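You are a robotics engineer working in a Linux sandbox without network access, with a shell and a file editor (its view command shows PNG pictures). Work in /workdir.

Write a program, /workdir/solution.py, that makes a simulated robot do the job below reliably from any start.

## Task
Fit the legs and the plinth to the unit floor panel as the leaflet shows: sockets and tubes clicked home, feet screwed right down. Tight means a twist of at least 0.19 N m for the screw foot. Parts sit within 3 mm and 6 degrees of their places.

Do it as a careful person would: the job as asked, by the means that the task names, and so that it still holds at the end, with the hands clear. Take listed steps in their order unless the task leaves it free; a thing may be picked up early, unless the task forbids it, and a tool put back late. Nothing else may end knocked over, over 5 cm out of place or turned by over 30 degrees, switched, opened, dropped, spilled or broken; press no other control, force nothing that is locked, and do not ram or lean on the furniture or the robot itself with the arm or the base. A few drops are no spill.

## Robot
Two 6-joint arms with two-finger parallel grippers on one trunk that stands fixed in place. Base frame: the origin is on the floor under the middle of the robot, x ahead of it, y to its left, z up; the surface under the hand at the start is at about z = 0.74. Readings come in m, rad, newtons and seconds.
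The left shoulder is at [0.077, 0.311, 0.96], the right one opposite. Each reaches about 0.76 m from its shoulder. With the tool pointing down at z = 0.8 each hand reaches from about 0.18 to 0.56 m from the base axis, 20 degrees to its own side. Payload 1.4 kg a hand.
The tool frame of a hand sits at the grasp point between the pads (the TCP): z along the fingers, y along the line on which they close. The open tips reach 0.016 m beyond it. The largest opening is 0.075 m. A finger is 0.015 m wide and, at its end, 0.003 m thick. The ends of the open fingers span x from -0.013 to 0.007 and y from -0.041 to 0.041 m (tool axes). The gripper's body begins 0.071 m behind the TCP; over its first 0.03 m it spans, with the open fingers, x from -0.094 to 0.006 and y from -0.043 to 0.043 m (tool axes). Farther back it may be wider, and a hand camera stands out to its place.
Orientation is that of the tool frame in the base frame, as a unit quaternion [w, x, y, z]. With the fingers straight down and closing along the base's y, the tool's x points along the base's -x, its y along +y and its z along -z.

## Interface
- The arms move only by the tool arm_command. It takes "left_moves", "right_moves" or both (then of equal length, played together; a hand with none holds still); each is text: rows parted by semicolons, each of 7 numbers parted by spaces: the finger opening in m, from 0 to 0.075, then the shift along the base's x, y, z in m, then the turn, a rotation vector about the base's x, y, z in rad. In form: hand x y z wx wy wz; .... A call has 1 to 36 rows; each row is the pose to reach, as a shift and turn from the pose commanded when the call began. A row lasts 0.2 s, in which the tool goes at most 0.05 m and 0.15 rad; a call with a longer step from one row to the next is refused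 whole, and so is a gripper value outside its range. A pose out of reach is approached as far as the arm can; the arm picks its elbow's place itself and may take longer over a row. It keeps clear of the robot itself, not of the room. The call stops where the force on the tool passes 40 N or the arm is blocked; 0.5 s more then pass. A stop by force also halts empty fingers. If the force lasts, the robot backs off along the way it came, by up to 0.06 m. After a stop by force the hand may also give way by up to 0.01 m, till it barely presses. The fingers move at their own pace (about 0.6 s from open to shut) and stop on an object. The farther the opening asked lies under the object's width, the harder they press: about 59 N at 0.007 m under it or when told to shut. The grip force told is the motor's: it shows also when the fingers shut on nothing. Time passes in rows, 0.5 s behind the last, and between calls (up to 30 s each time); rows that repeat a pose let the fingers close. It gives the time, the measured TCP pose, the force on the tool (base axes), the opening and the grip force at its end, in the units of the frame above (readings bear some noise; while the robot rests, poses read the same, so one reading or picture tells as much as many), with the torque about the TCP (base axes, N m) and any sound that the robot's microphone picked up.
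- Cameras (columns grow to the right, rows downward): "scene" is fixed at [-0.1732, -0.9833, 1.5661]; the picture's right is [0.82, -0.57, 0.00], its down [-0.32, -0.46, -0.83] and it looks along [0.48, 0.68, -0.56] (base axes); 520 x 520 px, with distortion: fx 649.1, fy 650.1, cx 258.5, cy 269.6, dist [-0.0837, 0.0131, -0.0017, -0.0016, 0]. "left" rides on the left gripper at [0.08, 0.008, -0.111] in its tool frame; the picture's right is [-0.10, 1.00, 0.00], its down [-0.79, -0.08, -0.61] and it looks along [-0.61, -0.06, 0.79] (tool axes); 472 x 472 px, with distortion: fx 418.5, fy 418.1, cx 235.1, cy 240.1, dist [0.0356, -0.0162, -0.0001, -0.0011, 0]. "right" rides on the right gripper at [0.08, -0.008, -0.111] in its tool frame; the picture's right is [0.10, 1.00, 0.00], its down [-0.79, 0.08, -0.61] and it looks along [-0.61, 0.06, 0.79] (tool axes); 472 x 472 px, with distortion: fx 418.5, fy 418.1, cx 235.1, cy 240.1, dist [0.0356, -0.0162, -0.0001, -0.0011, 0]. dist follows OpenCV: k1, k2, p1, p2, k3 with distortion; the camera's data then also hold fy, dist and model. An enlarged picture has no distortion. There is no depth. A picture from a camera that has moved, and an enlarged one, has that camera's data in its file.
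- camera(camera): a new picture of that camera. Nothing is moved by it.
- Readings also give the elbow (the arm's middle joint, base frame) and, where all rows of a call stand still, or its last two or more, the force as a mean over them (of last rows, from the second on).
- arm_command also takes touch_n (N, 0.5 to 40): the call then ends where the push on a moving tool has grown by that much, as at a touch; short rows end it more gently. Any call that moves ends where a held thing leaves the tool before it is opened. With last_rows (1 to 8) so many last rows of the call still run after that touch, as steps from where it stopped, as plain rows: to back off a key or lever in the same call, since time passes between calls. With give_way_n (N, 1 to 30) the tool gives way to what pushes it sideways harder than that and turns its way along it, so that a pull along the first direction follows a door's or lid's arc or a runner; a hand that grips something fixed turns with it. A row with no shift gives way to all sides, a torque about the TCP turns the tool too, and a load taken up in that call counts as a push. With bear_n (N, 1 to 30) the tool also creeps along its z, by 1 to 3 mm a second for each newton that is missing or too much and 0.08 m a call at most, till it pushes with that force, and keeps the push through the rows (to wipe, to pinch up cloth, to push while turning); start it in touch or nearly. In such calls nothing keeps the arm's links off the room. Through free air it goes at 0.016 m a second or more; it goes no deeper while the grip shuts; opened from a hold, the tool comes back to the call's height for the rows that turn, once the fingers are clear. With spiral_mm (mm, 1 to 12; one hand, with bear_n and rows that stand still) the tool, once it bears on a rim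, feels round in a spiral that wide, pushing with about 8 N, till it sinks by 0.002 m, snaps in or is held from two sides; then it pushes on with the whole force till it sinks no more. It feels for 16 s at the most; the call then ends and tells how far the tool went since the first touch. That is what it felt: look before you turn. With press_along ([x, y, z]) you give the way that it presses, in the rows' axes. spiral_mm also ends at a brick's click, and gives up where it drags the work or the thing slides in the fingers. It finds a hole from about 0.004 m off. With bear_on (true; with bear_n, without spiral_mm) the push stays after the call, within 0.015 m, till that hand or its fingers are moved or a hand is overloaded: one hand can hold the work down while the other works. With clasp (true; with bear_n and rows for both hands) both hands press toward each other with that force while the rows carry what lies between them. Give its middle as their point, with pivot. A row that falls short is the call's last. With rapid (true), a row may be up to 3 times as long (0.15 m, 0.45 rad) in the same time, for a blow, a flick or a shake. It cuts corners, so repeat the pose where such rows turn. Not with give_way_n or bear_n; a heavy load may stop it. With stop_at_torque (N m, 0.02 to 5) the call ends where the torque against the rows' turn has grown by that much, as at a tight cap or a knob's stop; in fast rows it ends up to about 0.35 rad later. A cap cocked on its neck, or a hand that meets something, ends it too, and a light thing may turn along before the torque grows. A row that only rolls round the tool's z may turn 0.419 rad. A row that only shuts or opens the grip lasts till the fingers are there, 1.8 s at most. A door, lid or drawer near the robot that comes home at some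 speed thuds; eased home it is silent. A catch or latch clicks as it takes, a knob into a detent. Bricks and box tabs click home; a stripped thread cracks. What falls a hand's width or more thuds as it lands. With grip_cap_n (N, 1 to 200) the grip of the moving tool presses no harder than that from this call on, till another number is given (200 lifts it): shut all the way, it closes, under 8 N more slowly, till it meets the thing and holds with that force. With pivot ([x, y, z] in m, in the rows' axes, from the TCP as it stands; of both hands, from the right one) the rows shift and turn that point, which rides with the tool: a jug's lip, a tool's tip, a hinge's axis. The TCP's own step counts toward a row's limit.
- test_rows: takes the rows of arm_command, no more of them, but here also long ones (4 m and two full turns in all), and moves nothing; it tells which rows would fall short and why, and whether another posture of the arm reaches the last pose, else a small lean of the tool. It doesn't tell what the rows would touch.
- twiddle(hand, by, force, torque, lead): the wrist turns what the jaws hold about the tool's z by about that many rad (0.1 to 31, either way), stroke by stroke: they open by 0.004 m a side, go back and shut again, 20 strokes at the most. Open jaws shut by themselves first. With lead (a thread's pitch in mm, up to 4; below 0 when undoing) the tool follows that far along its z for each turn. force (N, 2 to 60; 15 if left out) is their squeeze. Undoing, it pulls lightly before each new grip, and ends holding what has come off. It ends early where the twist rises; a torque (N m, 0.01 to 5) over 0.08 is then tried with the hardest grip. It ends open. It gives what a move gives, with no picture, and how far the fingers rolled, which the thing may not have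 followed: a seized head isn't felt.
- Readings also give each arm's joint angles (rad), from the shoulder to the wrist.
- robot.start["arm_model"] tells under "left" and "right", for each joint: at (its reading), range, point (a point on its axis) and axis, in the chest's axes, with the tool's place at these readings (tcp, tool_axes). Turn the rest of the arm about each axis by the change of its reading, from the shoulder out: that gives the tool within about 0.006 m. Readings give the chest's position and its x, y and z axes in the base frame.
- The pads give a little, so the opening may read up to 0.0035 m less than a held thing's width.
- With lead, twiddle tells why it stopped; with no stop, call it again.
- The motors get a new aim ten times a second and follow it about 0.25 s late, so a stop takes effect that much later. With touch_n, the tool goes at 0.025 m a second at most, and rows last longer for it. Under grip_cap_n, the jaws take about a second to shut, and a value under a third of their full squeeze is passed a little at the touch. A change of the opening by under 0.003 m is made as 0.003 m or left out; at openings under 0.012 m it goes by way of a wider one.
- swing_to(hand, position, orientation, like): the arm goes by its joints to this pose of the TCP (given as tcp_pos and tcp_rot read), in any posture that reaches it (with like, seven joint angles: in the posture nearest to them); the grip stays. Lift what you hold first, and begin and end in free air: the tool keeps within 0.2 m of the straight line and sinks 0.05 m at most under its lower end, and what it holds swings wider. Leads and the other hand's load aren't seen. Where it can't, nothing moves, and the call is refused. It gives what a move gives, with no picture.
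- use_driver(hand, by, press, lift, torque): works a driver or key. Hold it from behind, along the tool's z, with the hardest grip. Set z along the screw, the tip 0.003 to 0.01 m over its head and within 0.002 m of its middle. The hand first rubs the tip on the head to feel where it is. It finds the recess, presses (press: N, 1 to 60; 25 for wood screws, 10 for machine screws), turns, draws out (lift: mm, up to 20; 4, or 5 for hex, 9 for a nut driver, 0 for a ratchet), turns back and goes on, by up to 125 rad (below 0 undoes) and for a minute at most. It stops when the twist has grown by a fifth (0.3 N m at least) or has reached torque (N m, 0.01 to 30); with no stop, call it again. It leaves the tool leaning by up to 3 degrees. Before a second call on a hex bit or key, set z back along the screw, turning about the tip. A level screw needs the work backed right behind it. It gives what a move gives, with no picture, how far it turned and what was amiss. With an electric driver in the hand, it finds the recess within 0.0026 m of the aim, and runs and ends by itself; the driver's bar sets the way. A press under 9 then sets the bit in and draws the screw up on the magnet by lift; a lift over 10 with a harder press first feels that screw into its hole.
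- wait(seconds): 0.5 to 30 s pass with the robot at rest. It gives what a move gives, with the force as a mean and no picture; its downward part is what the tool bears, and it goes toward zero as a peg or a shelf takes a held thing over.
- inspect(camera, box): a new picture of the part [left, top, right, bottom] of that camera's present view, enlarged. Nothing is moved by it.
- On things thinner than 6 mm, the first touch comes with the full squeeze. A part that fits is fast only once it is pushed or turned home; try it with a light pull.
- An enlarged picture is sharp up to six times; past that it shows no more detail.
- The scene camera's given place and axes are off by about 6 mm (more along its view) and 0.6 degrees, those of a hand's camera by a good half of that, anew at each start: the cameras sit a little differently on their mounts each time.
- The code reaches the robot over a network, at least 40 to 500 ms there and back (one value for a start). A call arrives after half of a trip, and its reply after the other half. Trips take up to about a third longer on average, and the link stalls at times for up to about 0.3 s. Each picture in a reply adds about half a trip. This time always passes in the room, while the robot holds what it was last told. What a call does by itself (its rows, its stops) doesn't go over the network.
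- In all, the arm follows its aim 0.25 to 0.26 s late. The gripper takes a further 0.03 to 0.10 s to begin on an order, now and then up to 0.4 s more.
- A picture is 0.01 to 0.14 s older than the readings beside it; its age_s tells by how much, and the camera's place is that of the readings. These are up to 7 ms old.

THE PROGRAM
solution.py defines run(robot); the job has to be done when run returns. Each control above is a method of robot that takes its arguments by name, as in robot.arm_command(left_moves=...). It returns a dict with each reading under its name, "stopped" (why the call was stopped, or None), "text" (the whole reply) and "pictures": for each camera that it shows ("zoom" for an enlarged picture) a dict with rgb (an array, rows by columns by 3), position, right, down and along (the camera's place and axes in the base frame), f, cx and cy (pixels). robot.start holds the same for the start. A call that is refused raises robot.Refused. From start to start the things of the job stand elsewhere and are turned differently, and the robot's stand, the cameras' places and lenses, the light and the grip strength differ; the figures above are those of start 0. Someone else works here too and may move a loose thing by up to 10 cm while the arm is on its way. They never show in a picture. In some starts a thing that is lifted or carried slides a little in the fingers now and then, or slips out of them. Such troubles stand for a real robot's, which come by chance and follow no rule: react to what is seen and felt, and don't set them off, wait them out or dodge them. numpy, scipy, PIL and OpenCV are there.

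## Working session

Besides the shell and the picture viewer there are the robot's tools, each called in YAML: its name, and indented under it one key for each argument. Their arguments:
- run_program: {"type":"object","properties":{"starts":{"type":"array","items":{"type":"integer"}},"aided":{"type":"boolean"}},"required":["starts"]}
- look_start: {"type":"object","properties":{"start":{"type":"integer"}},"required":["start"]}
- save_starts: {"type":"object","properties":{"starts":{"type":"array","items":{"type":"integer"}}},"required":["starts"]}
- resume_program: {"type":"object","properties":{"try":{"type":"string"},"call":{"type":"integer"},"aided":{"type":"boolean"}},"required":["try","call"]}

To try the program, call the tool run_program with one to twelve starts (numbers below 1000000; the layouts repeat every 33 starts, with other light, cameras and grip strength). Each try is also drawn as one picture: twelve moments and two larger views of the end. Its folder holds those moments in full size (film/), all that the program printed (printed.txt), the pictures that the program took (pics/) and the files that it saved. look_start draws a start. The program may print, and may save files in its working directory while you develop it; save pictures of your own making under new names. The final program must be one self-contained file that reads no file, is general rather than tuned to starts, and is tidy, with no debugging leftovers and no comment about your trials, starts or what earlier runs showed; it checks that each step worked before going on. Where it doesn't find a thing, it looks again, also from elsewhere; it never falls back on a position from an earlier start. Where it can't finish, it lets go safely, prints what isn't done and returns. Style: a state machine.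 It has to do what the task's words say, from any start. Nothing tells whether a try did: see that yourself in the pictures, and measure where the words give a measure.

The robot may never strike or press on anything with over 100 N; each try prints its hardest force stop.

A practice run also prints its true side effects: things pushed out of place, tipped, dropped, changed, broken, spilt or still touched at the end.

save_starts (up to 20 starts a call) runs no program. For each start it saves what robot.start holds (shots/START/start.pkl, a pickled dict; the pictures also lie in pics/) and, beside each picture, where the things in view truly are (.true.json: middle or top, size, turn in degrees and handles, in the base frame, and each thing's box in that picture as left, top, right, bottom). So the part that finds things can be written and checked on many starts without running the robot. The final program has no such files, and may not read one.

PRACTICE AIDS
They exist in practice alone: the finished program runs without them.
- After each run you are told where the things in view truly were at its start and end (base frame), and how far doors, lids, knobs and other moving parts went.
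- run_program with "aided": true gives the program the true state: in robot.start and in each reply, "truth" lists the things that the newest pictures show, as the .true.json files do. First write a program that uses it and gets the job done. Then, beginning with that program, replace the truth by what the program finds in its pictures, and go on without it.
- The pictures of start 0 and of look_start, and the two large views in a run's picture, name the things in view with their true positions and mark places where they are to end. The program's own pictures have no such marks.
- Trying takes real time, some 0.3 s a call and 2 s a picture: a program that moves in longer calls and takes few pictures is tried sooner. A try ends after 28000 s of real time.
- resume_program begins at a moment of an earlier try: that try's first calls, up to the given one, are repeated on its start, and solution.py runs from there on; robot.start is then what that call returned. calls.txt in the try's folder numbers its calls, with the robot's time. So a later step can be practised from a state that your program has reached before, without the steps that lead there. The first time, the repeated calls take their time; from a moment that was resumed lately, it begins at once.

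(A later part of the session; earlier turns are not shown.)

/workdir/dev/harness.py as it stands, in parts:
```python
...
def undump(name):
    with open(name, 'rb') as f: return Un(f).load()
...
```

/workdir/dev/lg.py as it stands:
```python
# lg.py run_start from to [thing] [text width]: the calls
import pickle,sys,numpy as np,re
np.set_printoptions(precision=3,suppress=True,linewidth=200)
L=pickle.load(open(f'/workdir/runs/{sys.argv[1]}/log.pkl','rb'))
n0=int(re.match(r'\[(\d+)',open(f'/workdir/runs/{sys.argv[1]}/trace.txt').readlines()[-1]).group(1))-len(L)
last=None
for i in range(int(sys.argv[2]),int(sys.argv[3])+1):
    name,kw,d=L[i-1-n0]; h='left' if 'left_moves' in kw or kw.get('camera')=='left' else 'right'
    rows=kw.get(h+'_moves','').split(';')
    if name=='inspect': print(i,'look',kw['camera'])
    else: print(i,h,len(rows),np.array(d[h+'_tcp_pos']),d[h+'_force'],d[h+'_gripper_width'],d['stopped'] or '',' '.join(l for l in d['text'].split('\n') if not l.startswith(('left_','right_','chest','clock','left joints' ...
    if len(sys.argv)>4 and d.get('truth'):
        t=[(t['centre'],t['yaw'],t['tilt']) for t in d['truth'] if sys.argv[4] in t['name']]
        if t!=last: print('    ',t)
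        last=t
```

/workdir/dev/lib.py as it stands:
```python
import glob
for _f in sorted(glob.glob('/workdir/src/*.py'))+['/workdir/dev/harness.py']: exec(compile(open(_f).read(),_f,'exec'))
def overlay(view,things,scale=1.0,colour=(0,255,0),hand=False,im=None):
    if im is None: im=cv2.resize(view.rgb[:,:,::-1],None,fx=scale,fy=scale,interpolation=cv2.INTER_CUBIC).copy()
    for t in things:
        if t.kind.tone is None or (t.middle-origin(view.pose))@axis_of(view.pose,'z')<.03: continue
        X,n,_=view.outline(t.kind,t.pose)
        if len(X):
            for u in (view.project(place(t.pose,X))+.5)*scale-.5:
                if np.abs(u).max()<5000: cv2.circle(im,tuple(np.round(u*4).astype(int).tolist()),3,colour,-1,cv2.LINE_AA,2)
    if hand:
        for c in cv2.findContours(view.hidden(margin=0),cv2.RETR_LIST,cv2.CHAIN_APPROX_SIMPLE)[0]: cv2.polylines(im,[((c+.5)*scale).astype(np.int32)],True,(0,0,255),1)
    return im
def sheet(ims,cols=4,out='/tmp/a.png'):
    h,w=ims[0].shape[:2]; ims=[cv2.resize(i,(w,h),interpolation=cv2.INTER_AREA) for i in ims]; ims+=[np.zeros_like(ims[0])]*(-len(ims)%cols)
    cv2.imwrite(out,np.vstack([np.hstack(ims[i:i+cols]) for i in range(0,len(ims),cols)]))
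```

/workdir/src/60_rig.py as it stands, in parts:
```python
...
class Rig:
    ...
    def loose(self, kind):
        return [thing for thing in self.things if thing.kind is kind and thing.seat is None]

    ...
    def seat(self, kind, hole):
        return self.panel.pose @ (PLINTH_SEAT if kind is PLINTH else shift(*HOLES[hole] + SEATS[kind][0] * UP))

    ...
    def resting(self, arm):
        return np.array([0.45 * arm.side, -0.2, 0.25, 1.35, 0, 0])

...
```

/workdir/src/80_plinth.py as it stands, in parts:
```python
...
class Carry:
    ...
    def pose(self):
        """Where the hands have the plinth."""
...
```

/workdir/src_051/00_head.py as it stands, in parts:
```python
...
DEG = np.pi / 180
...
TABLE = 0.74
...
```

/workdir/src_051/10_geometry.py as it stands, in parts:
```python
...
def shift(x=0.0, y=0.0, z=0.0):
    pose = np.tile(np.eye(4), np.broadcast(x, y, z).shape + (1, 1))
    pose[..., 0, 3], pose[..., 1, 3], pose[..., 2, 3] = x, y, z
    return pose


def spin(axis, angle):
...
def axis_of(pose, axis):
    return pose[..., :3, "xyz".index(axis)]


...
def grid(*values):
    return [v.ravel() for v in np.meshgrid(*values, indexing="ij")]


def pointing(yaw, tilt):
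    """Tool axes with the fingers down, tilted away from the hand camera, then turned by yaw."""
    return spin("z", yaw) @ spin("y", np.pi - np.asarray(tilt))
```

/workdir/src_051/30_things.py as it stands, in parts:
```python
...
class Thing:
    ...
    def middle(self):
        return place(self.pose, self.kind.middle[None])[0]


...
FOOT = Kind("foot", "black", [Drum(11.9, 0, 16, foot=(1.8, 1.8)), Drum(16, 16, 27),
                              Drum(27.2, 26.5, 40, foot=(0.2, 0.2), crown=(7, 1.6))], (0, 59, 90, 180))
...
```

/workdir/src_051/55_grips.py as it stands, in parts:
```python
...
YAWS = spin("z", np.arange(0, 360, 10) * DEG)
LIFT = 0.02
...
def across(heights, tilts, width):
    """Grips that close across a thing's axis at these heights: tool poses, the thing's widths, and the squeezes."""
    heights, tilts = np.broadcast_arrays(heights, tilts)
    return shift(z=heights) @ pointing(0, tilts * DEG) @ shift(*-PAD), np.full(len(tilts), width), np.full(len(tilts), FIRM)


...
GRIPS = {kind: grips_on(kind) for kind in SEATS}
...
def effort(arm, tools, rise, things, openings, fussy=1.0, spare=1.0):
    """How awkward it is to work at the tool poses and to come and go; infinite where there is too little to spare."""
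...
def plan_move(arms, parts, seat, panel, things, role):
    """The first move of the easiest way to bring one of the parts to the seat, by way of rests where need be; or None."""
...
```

```bash
cd /workdir; for s in 61 51 49 53 54 55 63; do echo == $s; n=$(grep -n CARRY runs/051_start$s/trace.txt | head -1 | cut -d: -f1); tail -n +$n runs/051_start$s/trace.txt | grep -E "peck|TRULY|SETB|stood|CARRY" | cut -c1-135;  tail -n +$n runs/051_start$s/trace.txt | grep -o "panel \[0.*" | uniq | tr '\n' ' '; echo; done
```

```text
== 61
[864 1837s] CARRY right x0.15 h0.076 t40 m10>10 blind0.0 | left x-0.15 h0.085 t72 m25>25 blind0.3 cost 3.8 z0.80 final
[906 1907s]   peck 1 [0. 0.] [[16.9, -0.4, -3.9], [2.1, -1.3, -13.3]] [False  True] 14.6000
[916 1922s]   peck 0 [0. 0.] [[1.4, 1.9, -12.2], [1.4, 0.9, -11.4]] [ True  True] -14.6000
[918 1922s]   TRULY dabbed [10.3 -0.5  2. ] tilt 1 | clip0 z0 yaw 4 tilt 0 | clip1 z0 yaw -17 tilt 0
[923 1931s]   stood [[0.7, 3.4, -13.3], [0.7, 1.5, -13.7]]
[929 1938s]   TRULY free [13.1  0.9 -0. ] tilt 0 | clip0 z0 yaw 4 tilt 0 | clip1 z0 yaw -19 tilt 0
[942 1960s] SETBACK check_plinth the plinth is not at its seat 
[1015 2114s] CARRY right x0.15 h0.076 t40 m5>5 blind0.0 | left x-0.15 h0.069 t60 m10>10 blind0.0 cost 2.3 z0.80 final
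[1053 2177s]   peck 1 [0. 0.] [[14.5, 1.9, 2.2], [-0.3, -0.5, -10.8]] [False  True] 14.4000
[1063 2192s]   peck 0 [0. 0.] [[-1.4, 1.1, -8.2], [-1.5, -0.0, -10.4]] [ True  True] -14.4000
[1065 2192s]   TRULY dabbed [ 9.5 -0.4  3. ] tilt 2 | clip0 z0 yaw 3 tilt 0 | clip1 z0 yaw -14 tilt 0
[1070 2201s]   stood [[-1.7, 1.7, -11.8], [-1.7, 1.2, -12.1]]
[1076 2208s]   TRULY free [11.4  0.8 -0. ] tilt 0 | clip0 z0 yaw 3 tilt 0 | clip1 z0 yaw -18 tilt 0
[1089 2231s] SETBACK check_plinth the plinth is not at its seat 
[1175 2435s] CARRY right x0.15 h0.076 t40 m5>5 blind0.0 | left x-0.15 h0.090 t56 m10>10 blind0.0 cost 2.3 z0.80 final
[1210 2494s]   peck 1 [0. 0.] [[14.6, 3.6, 4.0], [-0.1, 0.5, -11.9]] [False  True] 13.9000
[1218 2506s]   peck 0 [0. 0.] [[-1.8, 0.6, -13.4], [-1.8, 1.3, -14.1]] [ True  True] -13.9000
[1220 2506s]   TRULY dabbed [-0.4 -1.7  1. ] tilt 0 | clip0 z0 yaw 2 tilt 2 | clip1 z1 yaw 1 tilt 4
[1225 2515s]   stood [[0.3, 0.9, -14.8], [0.4, 2.0, -14.3]]
[1231 2522s]   TRULY free [ 1.4 -0.4 -0. ] tilt 0 | clip0 z0 yaw -3 tilt 0 | clip1 z0 yaw -3 tilt 0
[1267 2590s]   TRULY nudged [ 1.4 -0.4 -0. ] tilt 0 | clip0 z0 yaw -3 tilt 0 | clip1 z0 yaw -3 tilt 0
panel [0.418, -0.1] -101.0000 panel [0.419, -0.091] -99.0000 panel [0.42, -0.084] -97.0000 panel [0.42, -0.083] -97.0000 
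== 51
[1015 2053s] CARRY right x0.15 h0.069 t60 m25>25 blind0.2 | left x-0.15 h0.090 t56 m5>5 blind0.0 cost 3.5 z0.80 final
[1052 2108s]   peck 0 [0. 0.] [[0.3, -1.6, -6.9], [31.6, 2.2, 4.3]] [ True False] 32.0000
[1061 2121s]   peck 1 [0. 0.] [[2.7, -1.3, -10.2], [2.6, 0.1, -11.1]] [ True  True] -32.0000
[1063 2121s]   TRULY dabbed [ 4.2 -3.4  1. ] tilt 1 | clip0 z0 yaw -5 tilt 0 | clip1 z0 yaw 22 tilt 0
[1068 2130s]   stood [[-0.5, -2.9, -10.5], [-0.5, -1.7, -12.7]]
[1077 2139s]   TRULY free [13.2 -4.7 -0. ] tilt 0 | clip0 z0 yaw -18 tilt 0 | clip1 z0 yaw 23 tilt 0
[1099 2170s] SETBACK check_plinth the plinth is not at its seat 
[1188 2360s] CARRY right x0.15 h0.076 t40 m10>10 blind0.0 | left x-0.15 h0.074 t44 m5>5 blind0.0 cost 2.3 z0.80 final
[1225 2416s]   peck 1 [0. 0.] [[-26.3, 4.6, 2.6], [-1.2, 0.5, -12.1]] [False  True] -25.9000
[1235 2429s]   peck 0 [0. 0.] [[0.4, -0.7, -12.4], [0.3, -1.2, -13.9]] [ True  True] 25.9000
[1237 2429s]   TRULY dabbed [11.6 -3.5  1. ] tilt 0 | clip0 z0 yaw -19 tilt 2 | clip1 z0 yaw -19 tilt 3
[1242 2438s]   stood [[4.3, 0.2, -13.9], [4.3, -1.0, -15.3]]
[1248 2444s]   TRULY free [ 4.6 -1.4 -0. ] tilt 0 | clip0 z0 yaw -9 tilt 0 | clip1 z0 yaw -9 tilt 0
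[1294 2514s]   TRULY nudged [-0.3 -0.3 -0. ] tilt 0 | clip0 z0 yaw 0 tilt 0 | clip1 z0 yaw 1 tilt 0
panel [0.404, -0.151] -91.0000 panel [0.405, -0.14] -88.0000 panel [0.404, -0.141] -89.0000 
== 49
[938 2008s] CARRY right x0.15 h0.076 t40 m10>10 blind0.0 | left x-0.14 h0.085 t72 m35>30 blind0.2 cost 5.4 z0.80 final
[974 2068s]   peck 0 [0. 0.] [[-1.1, -1.8, -12.5], [-16.3, 1.9, 0.7]] [ True False] -14.8000
[984 2082s]   peck 1 [0. 0.] [[-0.7, -0.2, -10.2], [-0.8, 2.0, -3.8]] [ True False] 14.8000
[994 2096s]   peck 1 [ 0.5 -0.5] [[2.7, -0.3, -13.0], [3.1, 0.0, -13.8]] [ True  True] 0.0000
[996 2096s]   TRULY dabbed [-2.1 -2.1 -0. ] tilt 1 | clip0 z1 yaw 3 tilt 5 | clip1 z1 yaw 3 tilt 5
[1001 2106s]   stood [[0.9, 0.6, -13.6], [0.9, 0.2, -14.9]]
[1007 2112s]   TRULY free [-2.2 -1.1 -0. ] tilt 0 | clip0 z0 yaw 4 tilt 0 | clip1 z0 yaw 3 tilt 0
panel [0.438, -0.054] -94.0000 panel [0.437, -0.059] -95.0000 
== 53
[884 1944s] CARRY right x0.15 h0.067 t64 m5>5 blind0.0 | left x-0.15 h0.070 t56 m20>20 blind0.2 cost 3.3 z0.80 final
[926 2015s]   peck 0 [0.2 0. ] [[0.4, 1.0, -8.4], [-0.2, 1.1, -8.6]] [ True  True] -0.5000
[928 2015s]   TRULY dabbed [-16.7  -5.1   2. ] tilt 1 | clip0 z0 yaw 26 tilt 0 | clip1 z0 yaw 29 tilt 0
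[933 2026s]   stood [[-4.9, 2.0, -9.5], [-4.9, -2.5, -12.5]]
[942 2036s]   TRULY free [-13.2  -2.1  -0. ] tilt 0 | clip0 z0 yaw 22 tilt 0 | clip1 z0 yaw 20 tilt 0
[1000 2129s]   TRULY nudged [-0.3  0.  -0. ] tilt 0 | clip0 z0 yaw 1 tilt 0 | clip1 z0 yaw 3 tilt 0
panel [0.411, 0.119] -93.0000 panel [0.412, 0.112] -95.0000 
== 54
[874 1806s] CARRY right x0.14 h0.076 t68 m30>30 blind0.2 | left x-0.15 h0.090 t56 m10>10 blind0.0 cost 4.1 z0.80 final
[914 1866s]   peck 0 [0. 0.] [[-0.3, -0.8, -12.0], [2.7, 2.1, -0.6]] [ True False] 3.5000
[923 1879s]   peck 1 [0. 0.] [[1.3, -2.4, -11.9], [1.2, -0.6, -11.4]] [ True  True] -3.5000
[925 1879s]   TRULY dabbed [14.  -4.3  3. ] tilt 0 | clip0 z0 yaw -23 tilt 0 | clip1 z0 yaw -21 tilt 0
[930 1888s]   stood [[0.1, -1.7, -14.4], [0.1, -0.5, -15.2]]
[936 1895s]   TRULY free [ 3.  -0.3 -0. ] tilt 0 | clip0 z0 yaw -5 tilt 0 | clip1 z0 yaw -5 tilt 0
[981 1963s]   TRULY nudged [ 0.  -0.3 -0. ] tilt 0 | clip0 z0 yaw -1 tilt 0 | clip1 z0 yaw 1 tilt 0
panel [0.418, -0.015] -90.0000 panel [0.418, -0.014] -90.0000 
== 55
[895 2065s] CARRY right x0.15 h0.098 t76 m25>25 blind0.3 | left x-0.15 h0.090 t56 m10>10 blind0.0 cost 3.9 z0.80 final
[935 2138s]   peck 0 [0. 0.] [[-1.4, -1.6, -3.1], [-32.3, 2.6, 3.4]] [False False] -30.8000
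[945 2154s]   peck 0 [0.5 0.5] [[-1.2, 0.9, -2.4], [-32.3, 4.5, 9.3]] [False False] -30.8000
[959 2174s]   peck 0 [1.5 0. ] [[-1.3, -2.3, -4.2], [-32.3, 2.0, 3.0]] [False False] -30.8000
[965 2184s]   peck 0 [1.5 0. ] [[1.2, 2.2, -3.8], [-30.0, 5.9, 9.6]] [False False] -30.8000
[973 2195s]   peck 0 [ 1.5 -0.5] [[2.0, -0.8, -3.2], [-29.1, 3.3, 7.6]] [False False] -30.8000
[981 2209s]   peck 0 [0.5 0. ] [[-0.7, -2.4, -3.4], [-31.6, 1.2, 3.3]] [False False] -30.8000
[993 2226s]   peck 0 [0.5 0.5] [[0.4, 0.5, -3.1], [-30.6, 4.1, 3.1]] [False False] -30.8000
[1000 2237s]   peck 0 [-3.  1.] [[-3.9, -3.1, -12.3], [-35.3, 0.3, 1.9]] [ True False] -30.8000
[1010 2254s]   peck 1 [0. 0.] [[-1.0, -2.8, -10.5], [-1.0, 0.3, -12.2]] [ True  True] 30.8000
[1012 2254s]   TRULY dabbed [ 9.1 -4.2  1. ] tilt 1 | clip0 z0 yaw -14 tilt 0 | clip1 z1 yaw -14 tilt 5
[1017 2265s]   stood [[1.6, -1.8, -13.0], [1.5, 2.5, -13.2]]
[1023 2272s]   TRULY free [ 4.4 -0.8 -0. ] tilt 0 | clip0 z1 yaw -5 tilt 5 | clip1 z0 yaw -7 tilt 0
[1086 2379s]   TRULY nudged [ 2.4  0.1 -0. ] tilt 0 | clip0 z0 yaw -1 tilt 0 | clip1 z0 yaw -1 tilt 0
panel [0.43, -0.047] -95.0000 panel [0.429, -0.045] -94.0000 
== 63
[807 1744s] CARRY right x0.15 h0.084 t44 m20>20 blind0.0 | left x-0.15 h0.090 t56 m5>5 blind0.0 cost 3.1 z0.80 final
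[844 1801s]   peck 0 [0. 0.] [[0.1, -1.5, -12.2], [9.8, 1.3, 0.9]] [ True False] 10.2000
[852 1812s]   peck 1 [0. 0.] [[0.6, -2.0, -14.3], [0.5, -0.7, -14.2]] [ True  True] -10.2000
[854 1812s]   TRULY dabbed [ 0.5 -2.  -0. ] tilt 0 | clip0 z0 yaw -1 tilt 3 | clip1 z1 yaw 0 tilt 5
[859 1821s]   stood [[0.4, -0.8, -15.5], [0.4, 0.4, -14.7]]
[865 1828s]   TRULY free [ 0.4 -1.  -0. ] tilt 0 | clip0 z0 yaw -2 tilt 0 | clip1 z0 yaw -1 tilt 0
panel [0.398, -0.166] -94.0000 
```

```bash
cd /workdir; cat dev/cl.py; python3 dev/cl.py 051_start61 400 900 | cut -c1-150 | head -30; grep -E "MOVE (clip|foot)|strokes|SETB" runs/051_start61/trace.txt | cut -c1-130; cat src/30_things.py | sed -n '/^TABLE/,$p' | tail -42
```

```text
import pickle,numpy as np,sys
L=pickle.load(open(f'/workdir/runs/{sys.argv[1]}/log.pkl','rb')); P=None; last={}
for i,(n,kw,d) in enumerate(L):
    for t in d.get('truth') or []:
        if 'panel' in t['name']: P=t
    for t in d.get('truth') or []:
        if t['name']=='plinth clip' and P and int(sys.argv[2])<=i+1<=int(sys.argv[3]):
            a=np.radians(P['yaw']); v=np.array(t['centre'][:2])-P['centre'][:2]; x=v@[np.cos(a),np.sin(a)]
            if t['centre'][2]<0.78: continue
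            k=int(x>0); y=(t['yaw']-P['yaw']+180)%360-180; s=(y,t['tilt'],t['centre'][2])
            h='left' if 'left_moves' in kw else 'right'
            if s!=last.get(k): print(i+1,k,s,h[0],d.get(h+'_tcp_pos'),d.get(h+'_gripper_width'),t['centre']); last[k]=s
477 0 (19.0, 0, 0.813) l [0.3718, 0.3536, 0.8235] 0.0394 [0.389, 0.355, 0.813]
479 0 (-1.0, 1, 0.899) l [0.4776, -0.0108, 0.9125] 0.0394 [0.492, -0.017, 0.899]
484 0 (0.0, 1, 0.875) l [0.4798, 0.0003, 0.8874] 0.0394 [0.495, -0.004, 0.875]
485 0 (1.0, 1, 0.871) l [0.479, -0.0028, 0.8828] 0.0394 [0.496, -0.005, 0.871]
487 0 (1.0, 0, 0.871) l [0.4788, -0.0037, 0.8827] 0.0394 [0.496, -0.006, 0.871]
488 0 (0.0, 1, 0.875) l [0.4784, -0.0006, 0.8893] 0.0394 [0.493, -0.006, 0.875]
489 0 (0.0, 1, 0.897) l [0.4805, -0.0012, 0.9107] 0.0394 [0.495, -0.006, 0.897]
493 0 (0.0, 1, 0.879) l [0.4782, -0.0038, 0.8926] 0.0394 [0.495, -0.006, 0.879]
494 0 (1.0, 1, 0.861) l [0.4757, -0.0058, 0.873] 0.0394 [0.493, -0.008, 0.861]
496 0 (1.0, 1, 0.79) l [0.4759, -0.0058, 0.8024] 0.0394 [0.493, -0.008, 0.79]
497 0 (0.0, 0, 0.79) l [0.4742, -0.0044, 0.7966] 0.0614 [0.493, -0.008, 0.79]
508 1 (175.0, 0, 0.813) r [0.3967, -0.5412, 0.8243] 0.0405 [0.379, -0.543, 0.813]
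510 1 (22.0, 1, 0.901) r [0.4592, -0.2186, 0.9087] 0.0405 [0.474, -0.212, 0.901]
511 1 (22.0, 1, 0.9) r [0.4596, -0.2185, 0.9078] 0.0405 [0.474, -0.212, 0.9]
516 1 (21.0, 0, 0.874) r [0.4552, -0.2209, 0.8825] 0.0405 [0.47, -0.214, 0.874]
517 1 (21.0, 1, 0.865) r [0.4582, -0.219, 0.8733] 0.0405 [0.473, -0.212, 0.865]
519 1 (22.0, 1, 0.79) r [0.4566, -0.2216, 0.7988] 0.0405 [0.471, -0.212, 0.79]
520 1 (22.0, 0, 0.79) r [0.4572, -0.2211, 0.7981] 0.0623 [0.471, -0.212, 0.79]
559 0 (6.0, 0, 0.79) r [0.4804, -0.0186, 0.8934] 0.0532 [0.496, -0.008, 0.79]
559 1 (21.0, 0, 0.79) r [0.4804, -0.0186, 0.8934] 0.0532 [0.471, -0.213, 0.79]
627 0 (7.0, 0, 0.79) r [0.4778, -0.0148, 0.8803] 0.0535 [0.496, -0.007, 0.79]
627 1 (-19.0, 0, 0.79) r [0.4778, -0.0148, 0.8803] 0.0535 [0.456, -0.218, 0.79]
653 0 (6.0, 0, 0.79) r [0.4381, -0.2186, 0.8912] 0.0537 [0.496, -0.008, 0.79]
672 0 (7.0, 0, 0.79) r [0.4424, -0.22, 0.8911] 0.0535 [0.495, -0.008, 0.79]
672 1 (-18.0, 0, 0.79) r [0.4424, -0.22, 0.8911] 0.0535 [0.456, -0.219, 0.79]
681 0 (6.0, 0, 0.79) r [0.4456, -0.2095, 0.887] 0.0539 [0.495, -0.008, 0.79]
681 1 (-19.0, 0, 0.79) r [0.4456, -0.2095, 0.887] 0.0539 [0.456, -0.219, 0.79]
721 0 (7.0, 0, 0.79) l [0.3607, 0.019, 0.8982] 0.0537 [0.495, -0.008, 0.79]
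721 1 (-18.0, 0, 0.79) l [0.3607, 0.019, 0.8982] 0.0537 [0.456, -0.219, 0.79]
743 0 (6.0, 0, 0.79) l [0.3696, 0.0195, 0.8915] 0.0539 [0.497, -0.008, 0.79]
[184 336s] SETBACK insert the socket did not go home 
[469 933s] MOVE clip 0 left [0.4  0.36 0.75] 0 tilt 25 final 2.2000
[500 991s] MOVE clip 1 right [ 0.39 -0.54  0.75] 0 tilt 5 final 2.8000
[523 1044s] MOVE foot 0 right [ 0.53 -0.5   0.76] 1 tilt 20 final 1.1000
[565 1106s]   strokes right 120 tilt 30
[636 1273s] MOVE foot 1 right [ 0.64 -0.34  0.76] 0 tilt 25 final 1.4000
[659 1314s]   strokes right 190 tilt 5
[705 1445s] MOVE foot 2 left [0.56 0.33 0.76] 0 tilt 10 final 0.4000
[729 1491s]   strokes left 190 tilt 5
[777 1631s] MOVE foot 3 left [0.62 0.15 0.76] 0 tilt 30 final 1.9000
[805 1680s]   strokes right 190 tilt 0
[942 1960s] SETBACK check_plinth the plinth is not at its seat 
[1089 2231s] SETBACK check_plinth the plinth is not at its seat 
```

```bash
cd /workdir; for f in runs/04*/trace.txt runs/05*/trace.txt; do awk -v f=${f:5:11} '/MOVE foot/{m=$0; w=""} /  shut 0\.0[012]/{if(m!=""){w=$0; c=3; next}} c>0{c--; if(/SETBACK|in hand/){print f, substr(m,1,75), "|", substr(w,13,60), "|", substr($0,13,50); c=0}} /MOVE (sock|tube|clip)|CARRY/{m=""}' $f; done; echo; for f in runs/04[69]*/trace.txt runs/051*/trace.txt; do awk '/strokes /{if(n)printf "%d ", n; n=0} /  check /{n++} END{printf "%d | ", n}' $f; done
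cat > /tmp/t.py <<'P'
exec(open('dev/lib.py').read())
import glob
f=sorted(glob.glob('runs/051_start64/ck_*_choose.pkl'))[-1]
job=undump(f)[0]; rig=job.rig
print([(t.middle.round(3),axis_of(t.pose,'z').round(2)) for t in rig.loose(FOOT)])
task = (rig.arms, rig.loose(FOOT), rig.seat(FOOT, 3), rig.panel.pose, rig.things)
for role in ('source','cramped source'):
    m=plan_move(*task,role); print(role, m and (m.cost,m.squeeze,m.final))
P
python3 /tmp/t.py
```

```text
046_start70 [685 1323s] MOVE foot 3 left [0.78 0.31 0.76] 0 tilt 66 ('rest', array([0.3 |   shut 0.0186 [-0.6  1.2 -0.6 -2.1  7.8  4.6] [-9.  -0.6  4. |   in hand [ 5.9 -1.6  1.3 35.6  0.  -6.9] 78 0.960
046_start74 [742 1577s] MOVE foot 3 left [0.73 0.1  0.76] 0 tilt 66 ('rest', array([0.3 |   shut 0.0181 [-0.7  0.7  0.5 -0.9 -7.2  1.4] [ 1.6 -0.2  3. |   in hand [ 3.2 -3.   1.8 45.8 16.3 -7.9] 69 0.920
046_start78 [711 1369s] MOVE foot 3 left [0.74 0.11 0.76] 0 tilt 66 ('rest', array([0.3 |   shut 0.0192 [-0.3  1.8 -1.3 -3.9 14.1  6.8] [-9.1  1.8  4. |   in hand [ 4.3 -1.8  3.  23.3 -9.2 -3.8] 75 0.890
046_start85 [743 1421s] MOVE foot 2 right [ 0.79 -0.31  0.76] 0 tilt 66 ('rest', array( |   shut 0.0180 [ 0.9  0.9  2.2 -2.  -7.7  2.5] [ 7.1 -0.3  0. |   in hand [  5.1   1.9  -0.  -47.4  54.8   2.7] 72
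046_start89 [819 1585s] MOVE foot 3 right [ 0.72 -0.31  0.76] 0 tilt 66 ('rest', array( |   shut 0.0181 [-0.2 -0.8 -1.   4.5  3.9  0.6] [-8.1  2.   3. |   in hand [  4.    1.3   1.4 -58.6  51.1  -5.1] 74
046_start95 [836 1695s] MOVE foot 3 right [ 0.76 -0.22  0.76] 0 tilt 66 ('rest', array( |   shut 0.0207 [ 0.   0.1 -1.   7.3  4.7 -1.5] [-9.3  1.3  3. |   in hand [  1.6  -0.9   0.8 -26.9 100.3  -9.7] 73
046_start98 [785 1571s] MOVE foot 3 right [ 0.66 -0.18  0.76] 59 tilt 22 ('rest', array |   shut 0.0241 [-0.9  0.  -3.   6.1  4.  -4.2] [11.2  4.6  0. | SETBACK take the foot was missed
046_start98 [843 1696s] MOVE foot 3 right [ 0.66 -0.18  0.76] 59 tilt 27 ('rest', array |   shut 0.0000 [ 1.3  1.7 10.3  4.2 -5.5  4.7] [-4.6 -2.5 -0. | SETBACK take the foot was missed
051_start64 [1280 2610s] MOVE foot 2 right [ 0.75 -0.43  0.76] 1 tilt 66 ('rest', array |    shut 0.0209 [ 0.5 -0.8  0.9  6.6  5.7 -5.2] [-4.2  1.3  1 |  SETBACK take a part slipped out of the right hand

10 10 8 7 | 10 6 9 14 | 7 11 11 14 | 9 14 13 11 | 6 8 11 8 | 11 11 9 | 12 10 9 14 | 11 8 6 11 | 9 7 10 9 | 14 10 7 12 | 11 12 14 5 | 5 14 9 9 | 9 14 8 10 | 14 14 16 14 | 11 12 13 9 | 0 | 11 16 18 11 | 14 13 8 9 | 16 11 16 9 | 14 9 9 10 | 5 10 8 11 | 14 7 13 11 | 11 11 9 7 | 0 | 8 14 13 14 | 6 10 10 9 | 9 10 13 10 | 8 9 5 7 | 6 10 6 9 | 14 10 5 9 | 15 12 13 9 | 11 12 8 14 | 4 11 9 9 | 14 10 10 10 | 7 8 11 4 | 16 13 376 0 | [(array([ 0.76 , -0.423,  0.759]), array([0.7 , 0.5 , 0.51]))]
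source None
cramped source None
```

```bash
cd /workdir; grep -nE "^(FOOT|SOCKET|CLIP|TUBE|BRACKETS|SEATS|THREAD)" -A1 src/30_things.py; sed -n '/^class Drum/,/^class Kind/p' src/30_things.py; sed -n '/^def pointing/,/^def /p' src/10_geometry.py; sed -n '1,/^def room_around/p' src/50_planner.py; ls runs/051_start64/v_12[89]*
```

```text
66:SOCKET = Kind("socket", "black", [Drum(7, -12, 0), Drum(28, 0, 3.2, foot=(0, 0), crown=(0, 0)),
67-                                  Drum(21.1, 3, 24, crown=(1, 1))], (0, 30, 109, 180))
68:TUBE = Kind("tube", "black", [Drum(16, 0, 100)], (0, 90))
69:FOOT = Kind("foot", "black", [Drum(11.9, 0, 16, foot=(1.8, 1.8)), Drum(16, 16, 27),
70-                              Drum(27.2, 26.5, 40, foot=(0.2, 0.2), crown=(7, 1.6))], (0, 59, 90, 180))
71:CLIP = Kind("clip", "grey", [Drum(20.8, 0, 16, foot=(0.2, 0.2), crown=(0.2, 0.2)), Piece((-5, 5), (19, 31), (0, 16)),
72-                             Drum(7.75, 0, 16, y=37, foot=(0.2, 0.2), crown=(0.2, 0.2))])
73:BRACKETS = Kind("brackets", "pale", [piece for x in (-105, 105) for piece in (
74-    Piece((x - 11, x + 11), (-1.5, 0), (38, 64)), Piece((x - 4.8, x + 4.8), (-14.3, 0), (41.5, 51)),
--
79:SEATS = {SOCKET: (0.0, 0.012), TUBE: (0.0048, 0.0192), CLIP: (0.024, 0.0808), FOOT: (0.0888, 0.016)}
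80:THREAD_LENGTH, THREAD_PITCH = 0.009, 0.003
81-PLINTH_SEAT = shift(y=0.0945)
class Drum(Piece):
    """An upright cylinder; foot and crown say how far in and how far along its two rims are cut back."""

    def __init__(self, radius, low, high, x=0, y=0, foot=(0.6, 0.6), crown=(0.6, 0.6)):
        super().__init__((x - radius, x + radius), (y - radius, y + radius), (low, high))
        around = np.c_[np.cos(np.arange(40) * np.pi / 20), np.sin(np.arange(40) * np.pi / 20)]
        rings = [(radius - foot[0], low), (radius, low + foot[1]), (radius, high - crown[1]), (radius - crown[0], high)]
        self.corners = np.vstack([np.c_[r * around + (x, y), np.full(40, z)] for r, z in rings]) / 1000
        self.skin = self.corners[40:120:5]

    def beyond(self, offset):
        return np.stack([norm(offset[..., :2]) - self.half[0], offset[..., 2] - self.half[2]], -1)


class Kind:
def pointing(yaw, tilt):
    """Tool axes with the fingers down, tilted away from the hand camera, then turned by yaw."""
    return spin("z", yaw) @ spin("y", np.pi - np.asarray(tilt))
# ---------------------------------------------------------------- keeping clear

def hand_balls():
    """Balls that cover the shut fingers, the gripper and its camera: centres, radii, and the side each opens to."""
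    back, across = grid([0, 0.08, 0.17, 0.28, 0.42, 0.58, 0.76, 0.93], [0, 0.5, 1])
    radius = 0.0018 + 0.007 * back
    finger = np.c_[0.006 - radius - across * (0.018 + 0.054 * back - 2 * radius), radius, 0.0142 - 0.085 * back, radius]
    finger = np.vstack([finger, finger[back > 0.4] + np.outer(back[back > 0.4], (0, 0.01, 0, 0))])
    x, y = grid([-0.08, -0.056, -0.032, -0.008], [-0.031, 0, 0.031])
    rest = np.vstack([np.c_[x, y, np.full(12, -0.086), np.full(12, 0.022)], (-0.044, 0, -0.125, 0.04),
                      (-0.044, 0, -0.165, 0.04), (0.092, 0.008, -0.126, 0.022), (0.092, -0.008, -0.126, 0.022),
                      (0.055, 0, -0.132, 0.012), (0.02, 0, -0.138, 0.012)])
    balls = np.vstack([finger, finger * (1, -1, 1, 1), rest])
    return balls[:, :3], balls[:, 3], np.repeat([1, -1, 0], [len(finger), len(finger), len(rest)])


BALLS, RADII, JAW_SIDES = hand_balls()


def arm_balls(links):
    """Centres of balls along the wrist and forearm."""
    elbow, joint, wrist = (origin(links[k]) for k in (2, 3, 4))
    motor = wrist + 0.06 * axis_of(links[3], "z")
    return np.stack([motor, joint, (2 * joint + elbow) / 3, (joint + 2 * elbow) / 3, elbow], -2)


def room_around(points, radii, things, floor=TABLE):
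runs/051_start64/v_1282_relocate.pkl
```

```bash
cd /workdir; cat dev/see.py | head -20; ls runs/046_start70/v_069* runs/046_start95/v_084* runs/046_start85/v_075*; python3 dev/see.py 3 0.12 runs/046_start70/v_069*hand.pkl runs/046_start95/v_08[45]*hand.pkl runs/051_start64/v_1364_side1.pkl runs/051_start64/v_1330_relocate.pkl
```

```text
# see.py cols size files... : crops of kept views around the first thing
exec(open('/workdir/dev/lib.py').read())
cols=int(sys.argv[1]); size=float(sys.argv[2]); ims=[]
for f in sys.argv[3:]:
    v,things=undump(f); im=overlay(v,things,2,hand=True)
    if size:
        p=things[0].middle; c=v.project(p[None])[0]; h=size/2*v.focal/norm(p-origin(v.pose)); im=cv2.warpAffine(im,np.float32([[100/h,0,200-200*c[0]/h],[0,100/h,200-200*c[1]/h]]),(400,400))
    else: im=cv2.resize(im,(472,472),interpolation=cv2.INTER_AREA)
    cv2.putText(im,f.split('runs/')[-1][:-4],(2,14),0,.45,(0,0,255)); ims.append(im)
sheet(ims,cols)
runs/046_start70/v_0694_hand.pkl
runs/046_start70/v_0696_hand.pkl
runs/046_start85/v_0753_hand.pkl
runs/046_start85/v_0759_wide0.pkl
runs/046_start85/v_0759_wide1.pkl
runs/046_start95/v_0845_hand.pkl
runs/046_start95/v_0847_hand.pkl
```

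View /tmp/a.png

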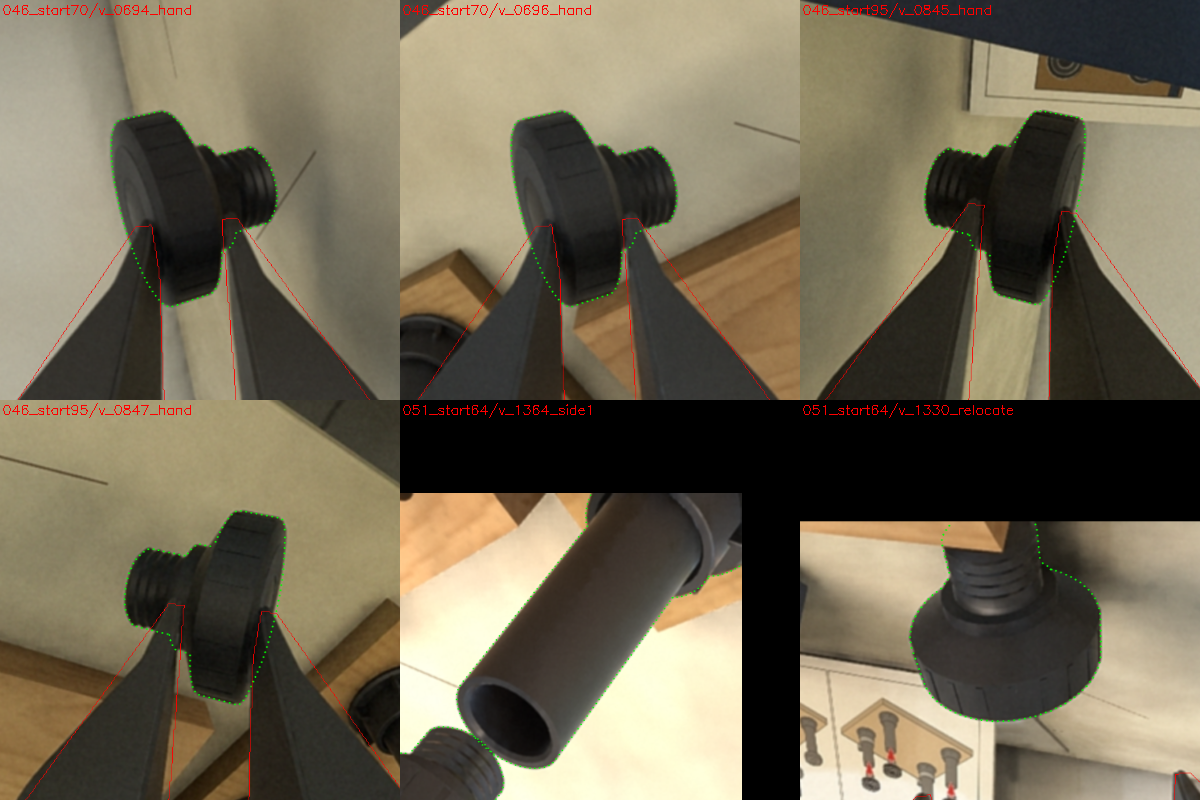

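```bash
cd /workdir; cat > /tmp/t.py <<'P'
exec(open('dev/lib.py').read())
import glob
f=sorted(glob.glob('runs/051_start64/ck_*_choose.pkl'))[-1]
job=undump(f)[0]; rig=job.rig; arm=rig.arms[0]; arm.failures=[]
def rim(tilts,rolls):
    tilts, rolls = grid(tilts, rolls)
    poses = shift(-0.011, 0, 0.0332) @ pointing(0, tilts * DEG) @ spin("z", rolls * DEG) @ shift(0.003, 0, -0.016)
    return YAWS[:,None]@poses, np.full(len(tilts), 0.02)
st=across(0.009,np.arange(0,360,10),0.024)
fams={'now':GRIPS[FOOT][:2],'rim+':rim((60,66,72,80,88,96),(-90,90)),'rim++':rim((60,66,72,80,88,96),(-105,-90,-75,75,90,105)),'stem':(YAWS[:,None]@st[0],st[1])}
for tilt in (59,90,0,180):
  for name,(g,w) in fams.items():
    row=[]
    for turn in range(0,360,20) if tilt%180 else [0]:
        far=0
        for d in np.arange(0.60,0.79,0.01):
            part=Thing(FOOT,FOOT.resting(0.06+d,-0.3,TABLE,turn*DEG,tilt*DEG))
            c=effort(arm,part.pose@g,LIFT,[part],w+0.008,1,0.3)
            if np.isfinite(c).any(): far=d
        row.append(round(far*100))
    print(tilt,name,row)
print(axis_of(FOOT.resting(0.7,-0.3,TABLE,0,59*DEG),'z'))
P
python3 /tmp/t.py
```

```text
59 now [69, 70, 72, 71, 73, 73, 70, 70, 73, 73, 73, 70, 70, 73, 73, 71, 72, 70]
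59 rim+ [0, 60, 66, 71, 73, 74, 74, 70, 64, 0, 64, 70, 74, 74, 73, 71, 66, 60]
59 rim++ [0, 61, 67, 73, 75, 75, 74, 71, 66, 0, 66, 71, 74, 75, 75, 73, 67, 61]
59 stem [0, 0, 0, 0, 0, 0, 0, 0, 0, 0, 0, 0, 0, 0, 0, 61, 0, 0]
90 now [69, 71, 71, 70, 69, 71, 73, 73, 74, 72, 74, 73, 73, 71, 69, 70, 71, 71]
90 rim+ [0, 0, 0, 61, 67, 71, 73, 74, 72, 67, 72, 74, 73, 71, 67, 61, 0, 0]
90 rim++ [0, 0, 0, 63, 70, 74, 75, 74, 72, 68, 72, 74, 75, 74, 70, 63, 0, 0]
90 stem [70, 74, 76, 76, 76, 75, 75, 71, 66, 60, 66, 71, 75, 75, 76, 76, 76, 74]
0 now [78]
0 rim+ [78]
0 rim++ [78]
0 stem [0]
180 now [69]
180 rim+ [0]
180 rim++ [0]
180 stem [69]
[0.8572 0.     0.515 ]
```

```bash
cd /workdir; for s in 54 57 44 38; do grep -B6 -E "SETBACK" runs/051_start$s/trace.txt | grep -Ev "former|TRUE" | cut -c1-140; done; python3 dev/lg.py 051_start64 1220 1236 foot 170
```

```text
[649 1287s] MOVE foot 2 left [0.62 0.2  0.76] 0 tilt 25 final 1.4000
[652 1296s]   relocate foot [ -2.  -0.   3.  -7. -10.   0.] 91 0.9200
[659 1305s]   reach [  7.2  -0.6   9.9 -13.8 -30.9  -0.1]
[666 1314s]   reach [  7.   -0.6  10.  -10.2 -28.8  -0.4]
[672 1322s]   reach [  6.6  -0.9   9.5 -11.7 -29.3  -2.5]
[673 1324s] SETBACK take something is in the left hand's way 
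[213 410s]   reach [-0.   0.2  0.2  1.7 -1.6 -2.3]
[214 412s]   shut 0.0392 [ 0.5  0.2  0.1  1.5 -3.7 -2.3] [ 0.  -0.1  3.7]
[217 415s]   in hand [ 0.6  0.8 -0.6 -2.1  3.1 -1.8] 72 0.8500
[217 415s]   fitting tilt 0
[219 418s]   in hand [-0.  -0.1  0.  -4.   4.   0.5] 83 0.9700
[219 418s]   sight own  seat 4 0.2000 held 83 0.9700 [-0.1  0.1  0. ] meas [-0.7  0.5 -0.4] upd [0. 0. 0.] sd [5. 5. 2.]
[219 418s] SETBACK insert the panel is not where it was 
--
[280 559s]   ! arm_command None | heard: snap
[280 559s]   press 16 sunk 19.1000 lean 0.3000 [ 1.5 -1.7 21.2]
[281 561s]   press 0 sunk 19.8000 lean 0.1000 [-6.1  0.1  2.9]
[285 566s] MOVE tube 1 right [0.22 0.17 0.76] 90 tilt 40 ('rest', array([ 0.25, -0.27,  0.74]), 0) 2.1000
[288 582s]   relocate tube [  2.   5.  -0.  -2.  -2. -40.] 16 0.3500
[288 582s] SETBACK take the tube is not where it was 
--
[425 901s]   reach [ -7.9 -13.3  -1.5 -56.9  31.    0.5]
[431 909s]   ! arm_command None | right hand out of reach, approached as far as the arm can: row 3 (row 3: the arm would meet the robot's bo
[432 910s]   ! arm_command None | right hand out of reach, approached as far as the arm can: row 1 (row 1: the arm would meet the robot's bo
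[433 911s]   ! arm_command None | right hand out of reach, approached as far as the arm can: row 1 (row 1: the arm would meet the robot's bo
[434 912s]   ! arm_command None | right hand out of reach, approached as far as the arm can: row 1 (row 1: the arm would meet the robot's bo
[434 912s]   reach [ 0.1 -2.6  9.5 -8.6 -1.5  0.1]
[435 913s] SETBACK take something is in the right hand's way 
[441 930s]   find_panel 2 [ 1.5  2.6  0.   0.   0.  -6.3] [np.float64(0.91), np.float64(0.85)]
[471 992s]   ends [0.22 0.17 0.76] -5.5000
[471 992s] survey 14 0 missing [('tube', 91)]
[471 992s] MOVE tube 3 right [0.22 0.17 0.76] 91 tilt 41 ('rest', array([ 0.25, -0.28,  0.74]), 0) 6.1000
[474 1024s]   relocate tube [   6.    6.   -0.   -2.   -2. -106.] 11 0.4200
[474 1024s] SETBACK take the tube is not where it was 
--
[787 1801s] MOVE foot 2 left [0.59 0.2  0.76] 0 tilt 20 final 1.0000
[790 1812s]   relocate foot [-2. -2.  2. -4. -5. -0.] 74 0.9100
[795 1820s]   reach [  4.    0.3   3.6  -1.5 -13.6   3.3]
[804 1833s]   reach [  3.5  -1.2   4.5  -1.4 -16.5  -1.6]
[811 1843s]   reach [  7.2  -0.2   2.8   2.7 -30.    2.3]
[812 1844s] SETBACK take something is in the left hand's way 
--
[1169 2677s]   leg 0 [ 2.6 -4.7 -1.4  2.4  0.5  0. ] 169 0.7100
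[1169 2677s]   pin 0 left [-3.5 -5.8 -0. ] [0.4 0.1 0.5] 201 0.6600
[1173 2682s]   leg 0 [ 1.8 -0.8  0.6  4.  -1.  -0. ] 99 0.6700
[1173 2682s]   pin 0 left [-0.1 -8.8 -0. ] [ 0.2  0.3 -0.5] 172 0.7400
[1177 2688s] SETBACK nudge_plinth the plinth is not at its seat 
[684 1518s] MOVE foot 3 right [ 0.59 -0.36  0.76] 60 tilt 22 ('rest', array([ 0.28, -0.39,  0.75]), 59) 1.9000
[686 1542s]   relocate foot [-1.  2.  1.  3. 16. 37.] 74 0.6900
[691 1550s]   reach [ 10.2  -2.9   8.4   0.7 -46.7  -2.8]
[697 1560s]   reach [  8.4  -2.3   8.7  -2.8 -37.   -4.8]
[703 1568s]   reach [  9.7  -2.3   7.8  -2.1 -40.   -2. ]
[704 1570s] SETBACK take something is in the right hand's way 
[404 752s]   hover [-0.1  0.9] [-1.1  1.   1.  -0.9 -1.3  1.2]
[405 754s]   peck aim [0. 0.] at [ 0.  -1.9] sunk 7.3000 [-0.5  0.5  2.4]
[406 755s]   ! arm_command None | left hand out of reach, approached as far as the arm can: row 1 (row 1: the arm would meet the other arm; 
[407 756s]   ! arm_command None | left hand out of reach, approached as far as the arm can: row 1 (row 1: the arm would meet the other arm; 
[408 756s]   ! arm_command None | left hand out of reach, approached as far as the arm can: row 1 (row 1: the arm would meet the other arm; 
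[409 757s]   ! arm_command None | left hand out of reach, approached as far as the arm can: row 1 (row 1: the arm would meet the other arm; 
[409 757s] SETBACK insert no free way for the left arm 
1220 look right
     [([0.594, -0.21, 0.867], -14.0, 0), ([0.75, -0.411, 0.76], -62.0, 0), ([0.698, 0.209, 0.76], -162.0, 59), ([0.603, 0.0, 0.867], 161.0, 0)]
1221 right 6 [ 0.708 -0.429  0.782] [-12.2, 5.1, 4.1] 0.0358  
1222 right 3 [ 0.708 -0.432  0.784] [-2.1, 0.7, -2.5] 0.0358  
1223 right 3 [ 0.708 -0.432  0.787] [-0.4, 0.2, -4.2] 0.0358  
1224 right 6 [ 0.724 -0.422  0.776] [-11.9, 4.5, 4.3] 0.0358  
1225 right 3 [ 0.724 -0.422  0.772] [-9.9, 4.1, 3.4] 0.0358  
1226 right 4 [ 0.732 -0.426  0.802] [9.5, -4.1, -3.3] 0.0358  
     [([0.594, -0.21, 0.867], -14.0, 0), ([0.755, -0.41, 0.762], -61.0, 16), ([0.698, 0.209, 0.76], -162.0, 59), ([0.603, 0.0, 0.867], 161.0, 0)]
1227 right 4 [ 0.723 -0.421  0.77 ] [-11.7, 4.8, 4.4] 0.0358  
     [([0.594, -0.21, 0.867], -14.0, 0), ([0.75, -0.412, 0.76], -60.0, 0), ([0.698, 0.209, 0.76], -162.0, 59), ([0.603, 0.0, 0.867], 161.0, 0)]
1228 right 2 [ 0.709 -0.433  0.778] [11.7, -4.8, -4.9] 0.0358  
     [([0.594, -0.21, 0.867], -14.0, 0), ([0.75, -0.412, 0.76], -59.0, 0), ([0.698, 0.209, 0.76], -162.0, 59), ([0.603, 0.0, 0.867], 161.0, 0)]
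1229 right 3 [ 0.712 -0.432  0.794] [10.7, -3.8, -3.9] 0.0358  
1230 right 4 [ 0.708 -0.429  0.782] [-0.3, -0.6, 2.0] 0.0358  
1231 right 4 [ 0.709 -0.429  0.785] [-0.8, -0.5, -2.1] 0.0358  
1232 right 6 [ 0.725 -0.42   0.775] [-12.4, 5.2, 4.8] 0.0358  
1233 right 3 [ 0.725 -0.424  0.776] [4.5, -0.8, -4.0] 0.0358  
1234 right 3 [ 0.728 -0.426  0.783] [-5.5, 2.6, 1.4] 0.0358  
1235 right 3 [ 0.721 -0.421  0.767] [5.2, -2.4, 0.3] 0.0358  
     [([0.594, -0.21, 0.867], -14.0, 0), ([0.75, -0.412, 0.76], -59.0, 1), ([0.698, 0.209, 0.76], -162.0, 59), ([0.603, 0.0, 0.867], 161.0, 0)]
1236 right 2 [ 0.704 -0.433  0.778] [10.5, -4.9, -4.7] 0.0358  
     [([0.594, -0.21, 0.867], -14.0, 0), ([0.751, -0.412, 0.76], -57.0, 0), ([0.698, 0.209, 0.76], -162.0, 59), ([0.603, 0.0, 0.867], 161.0, 0)]
```

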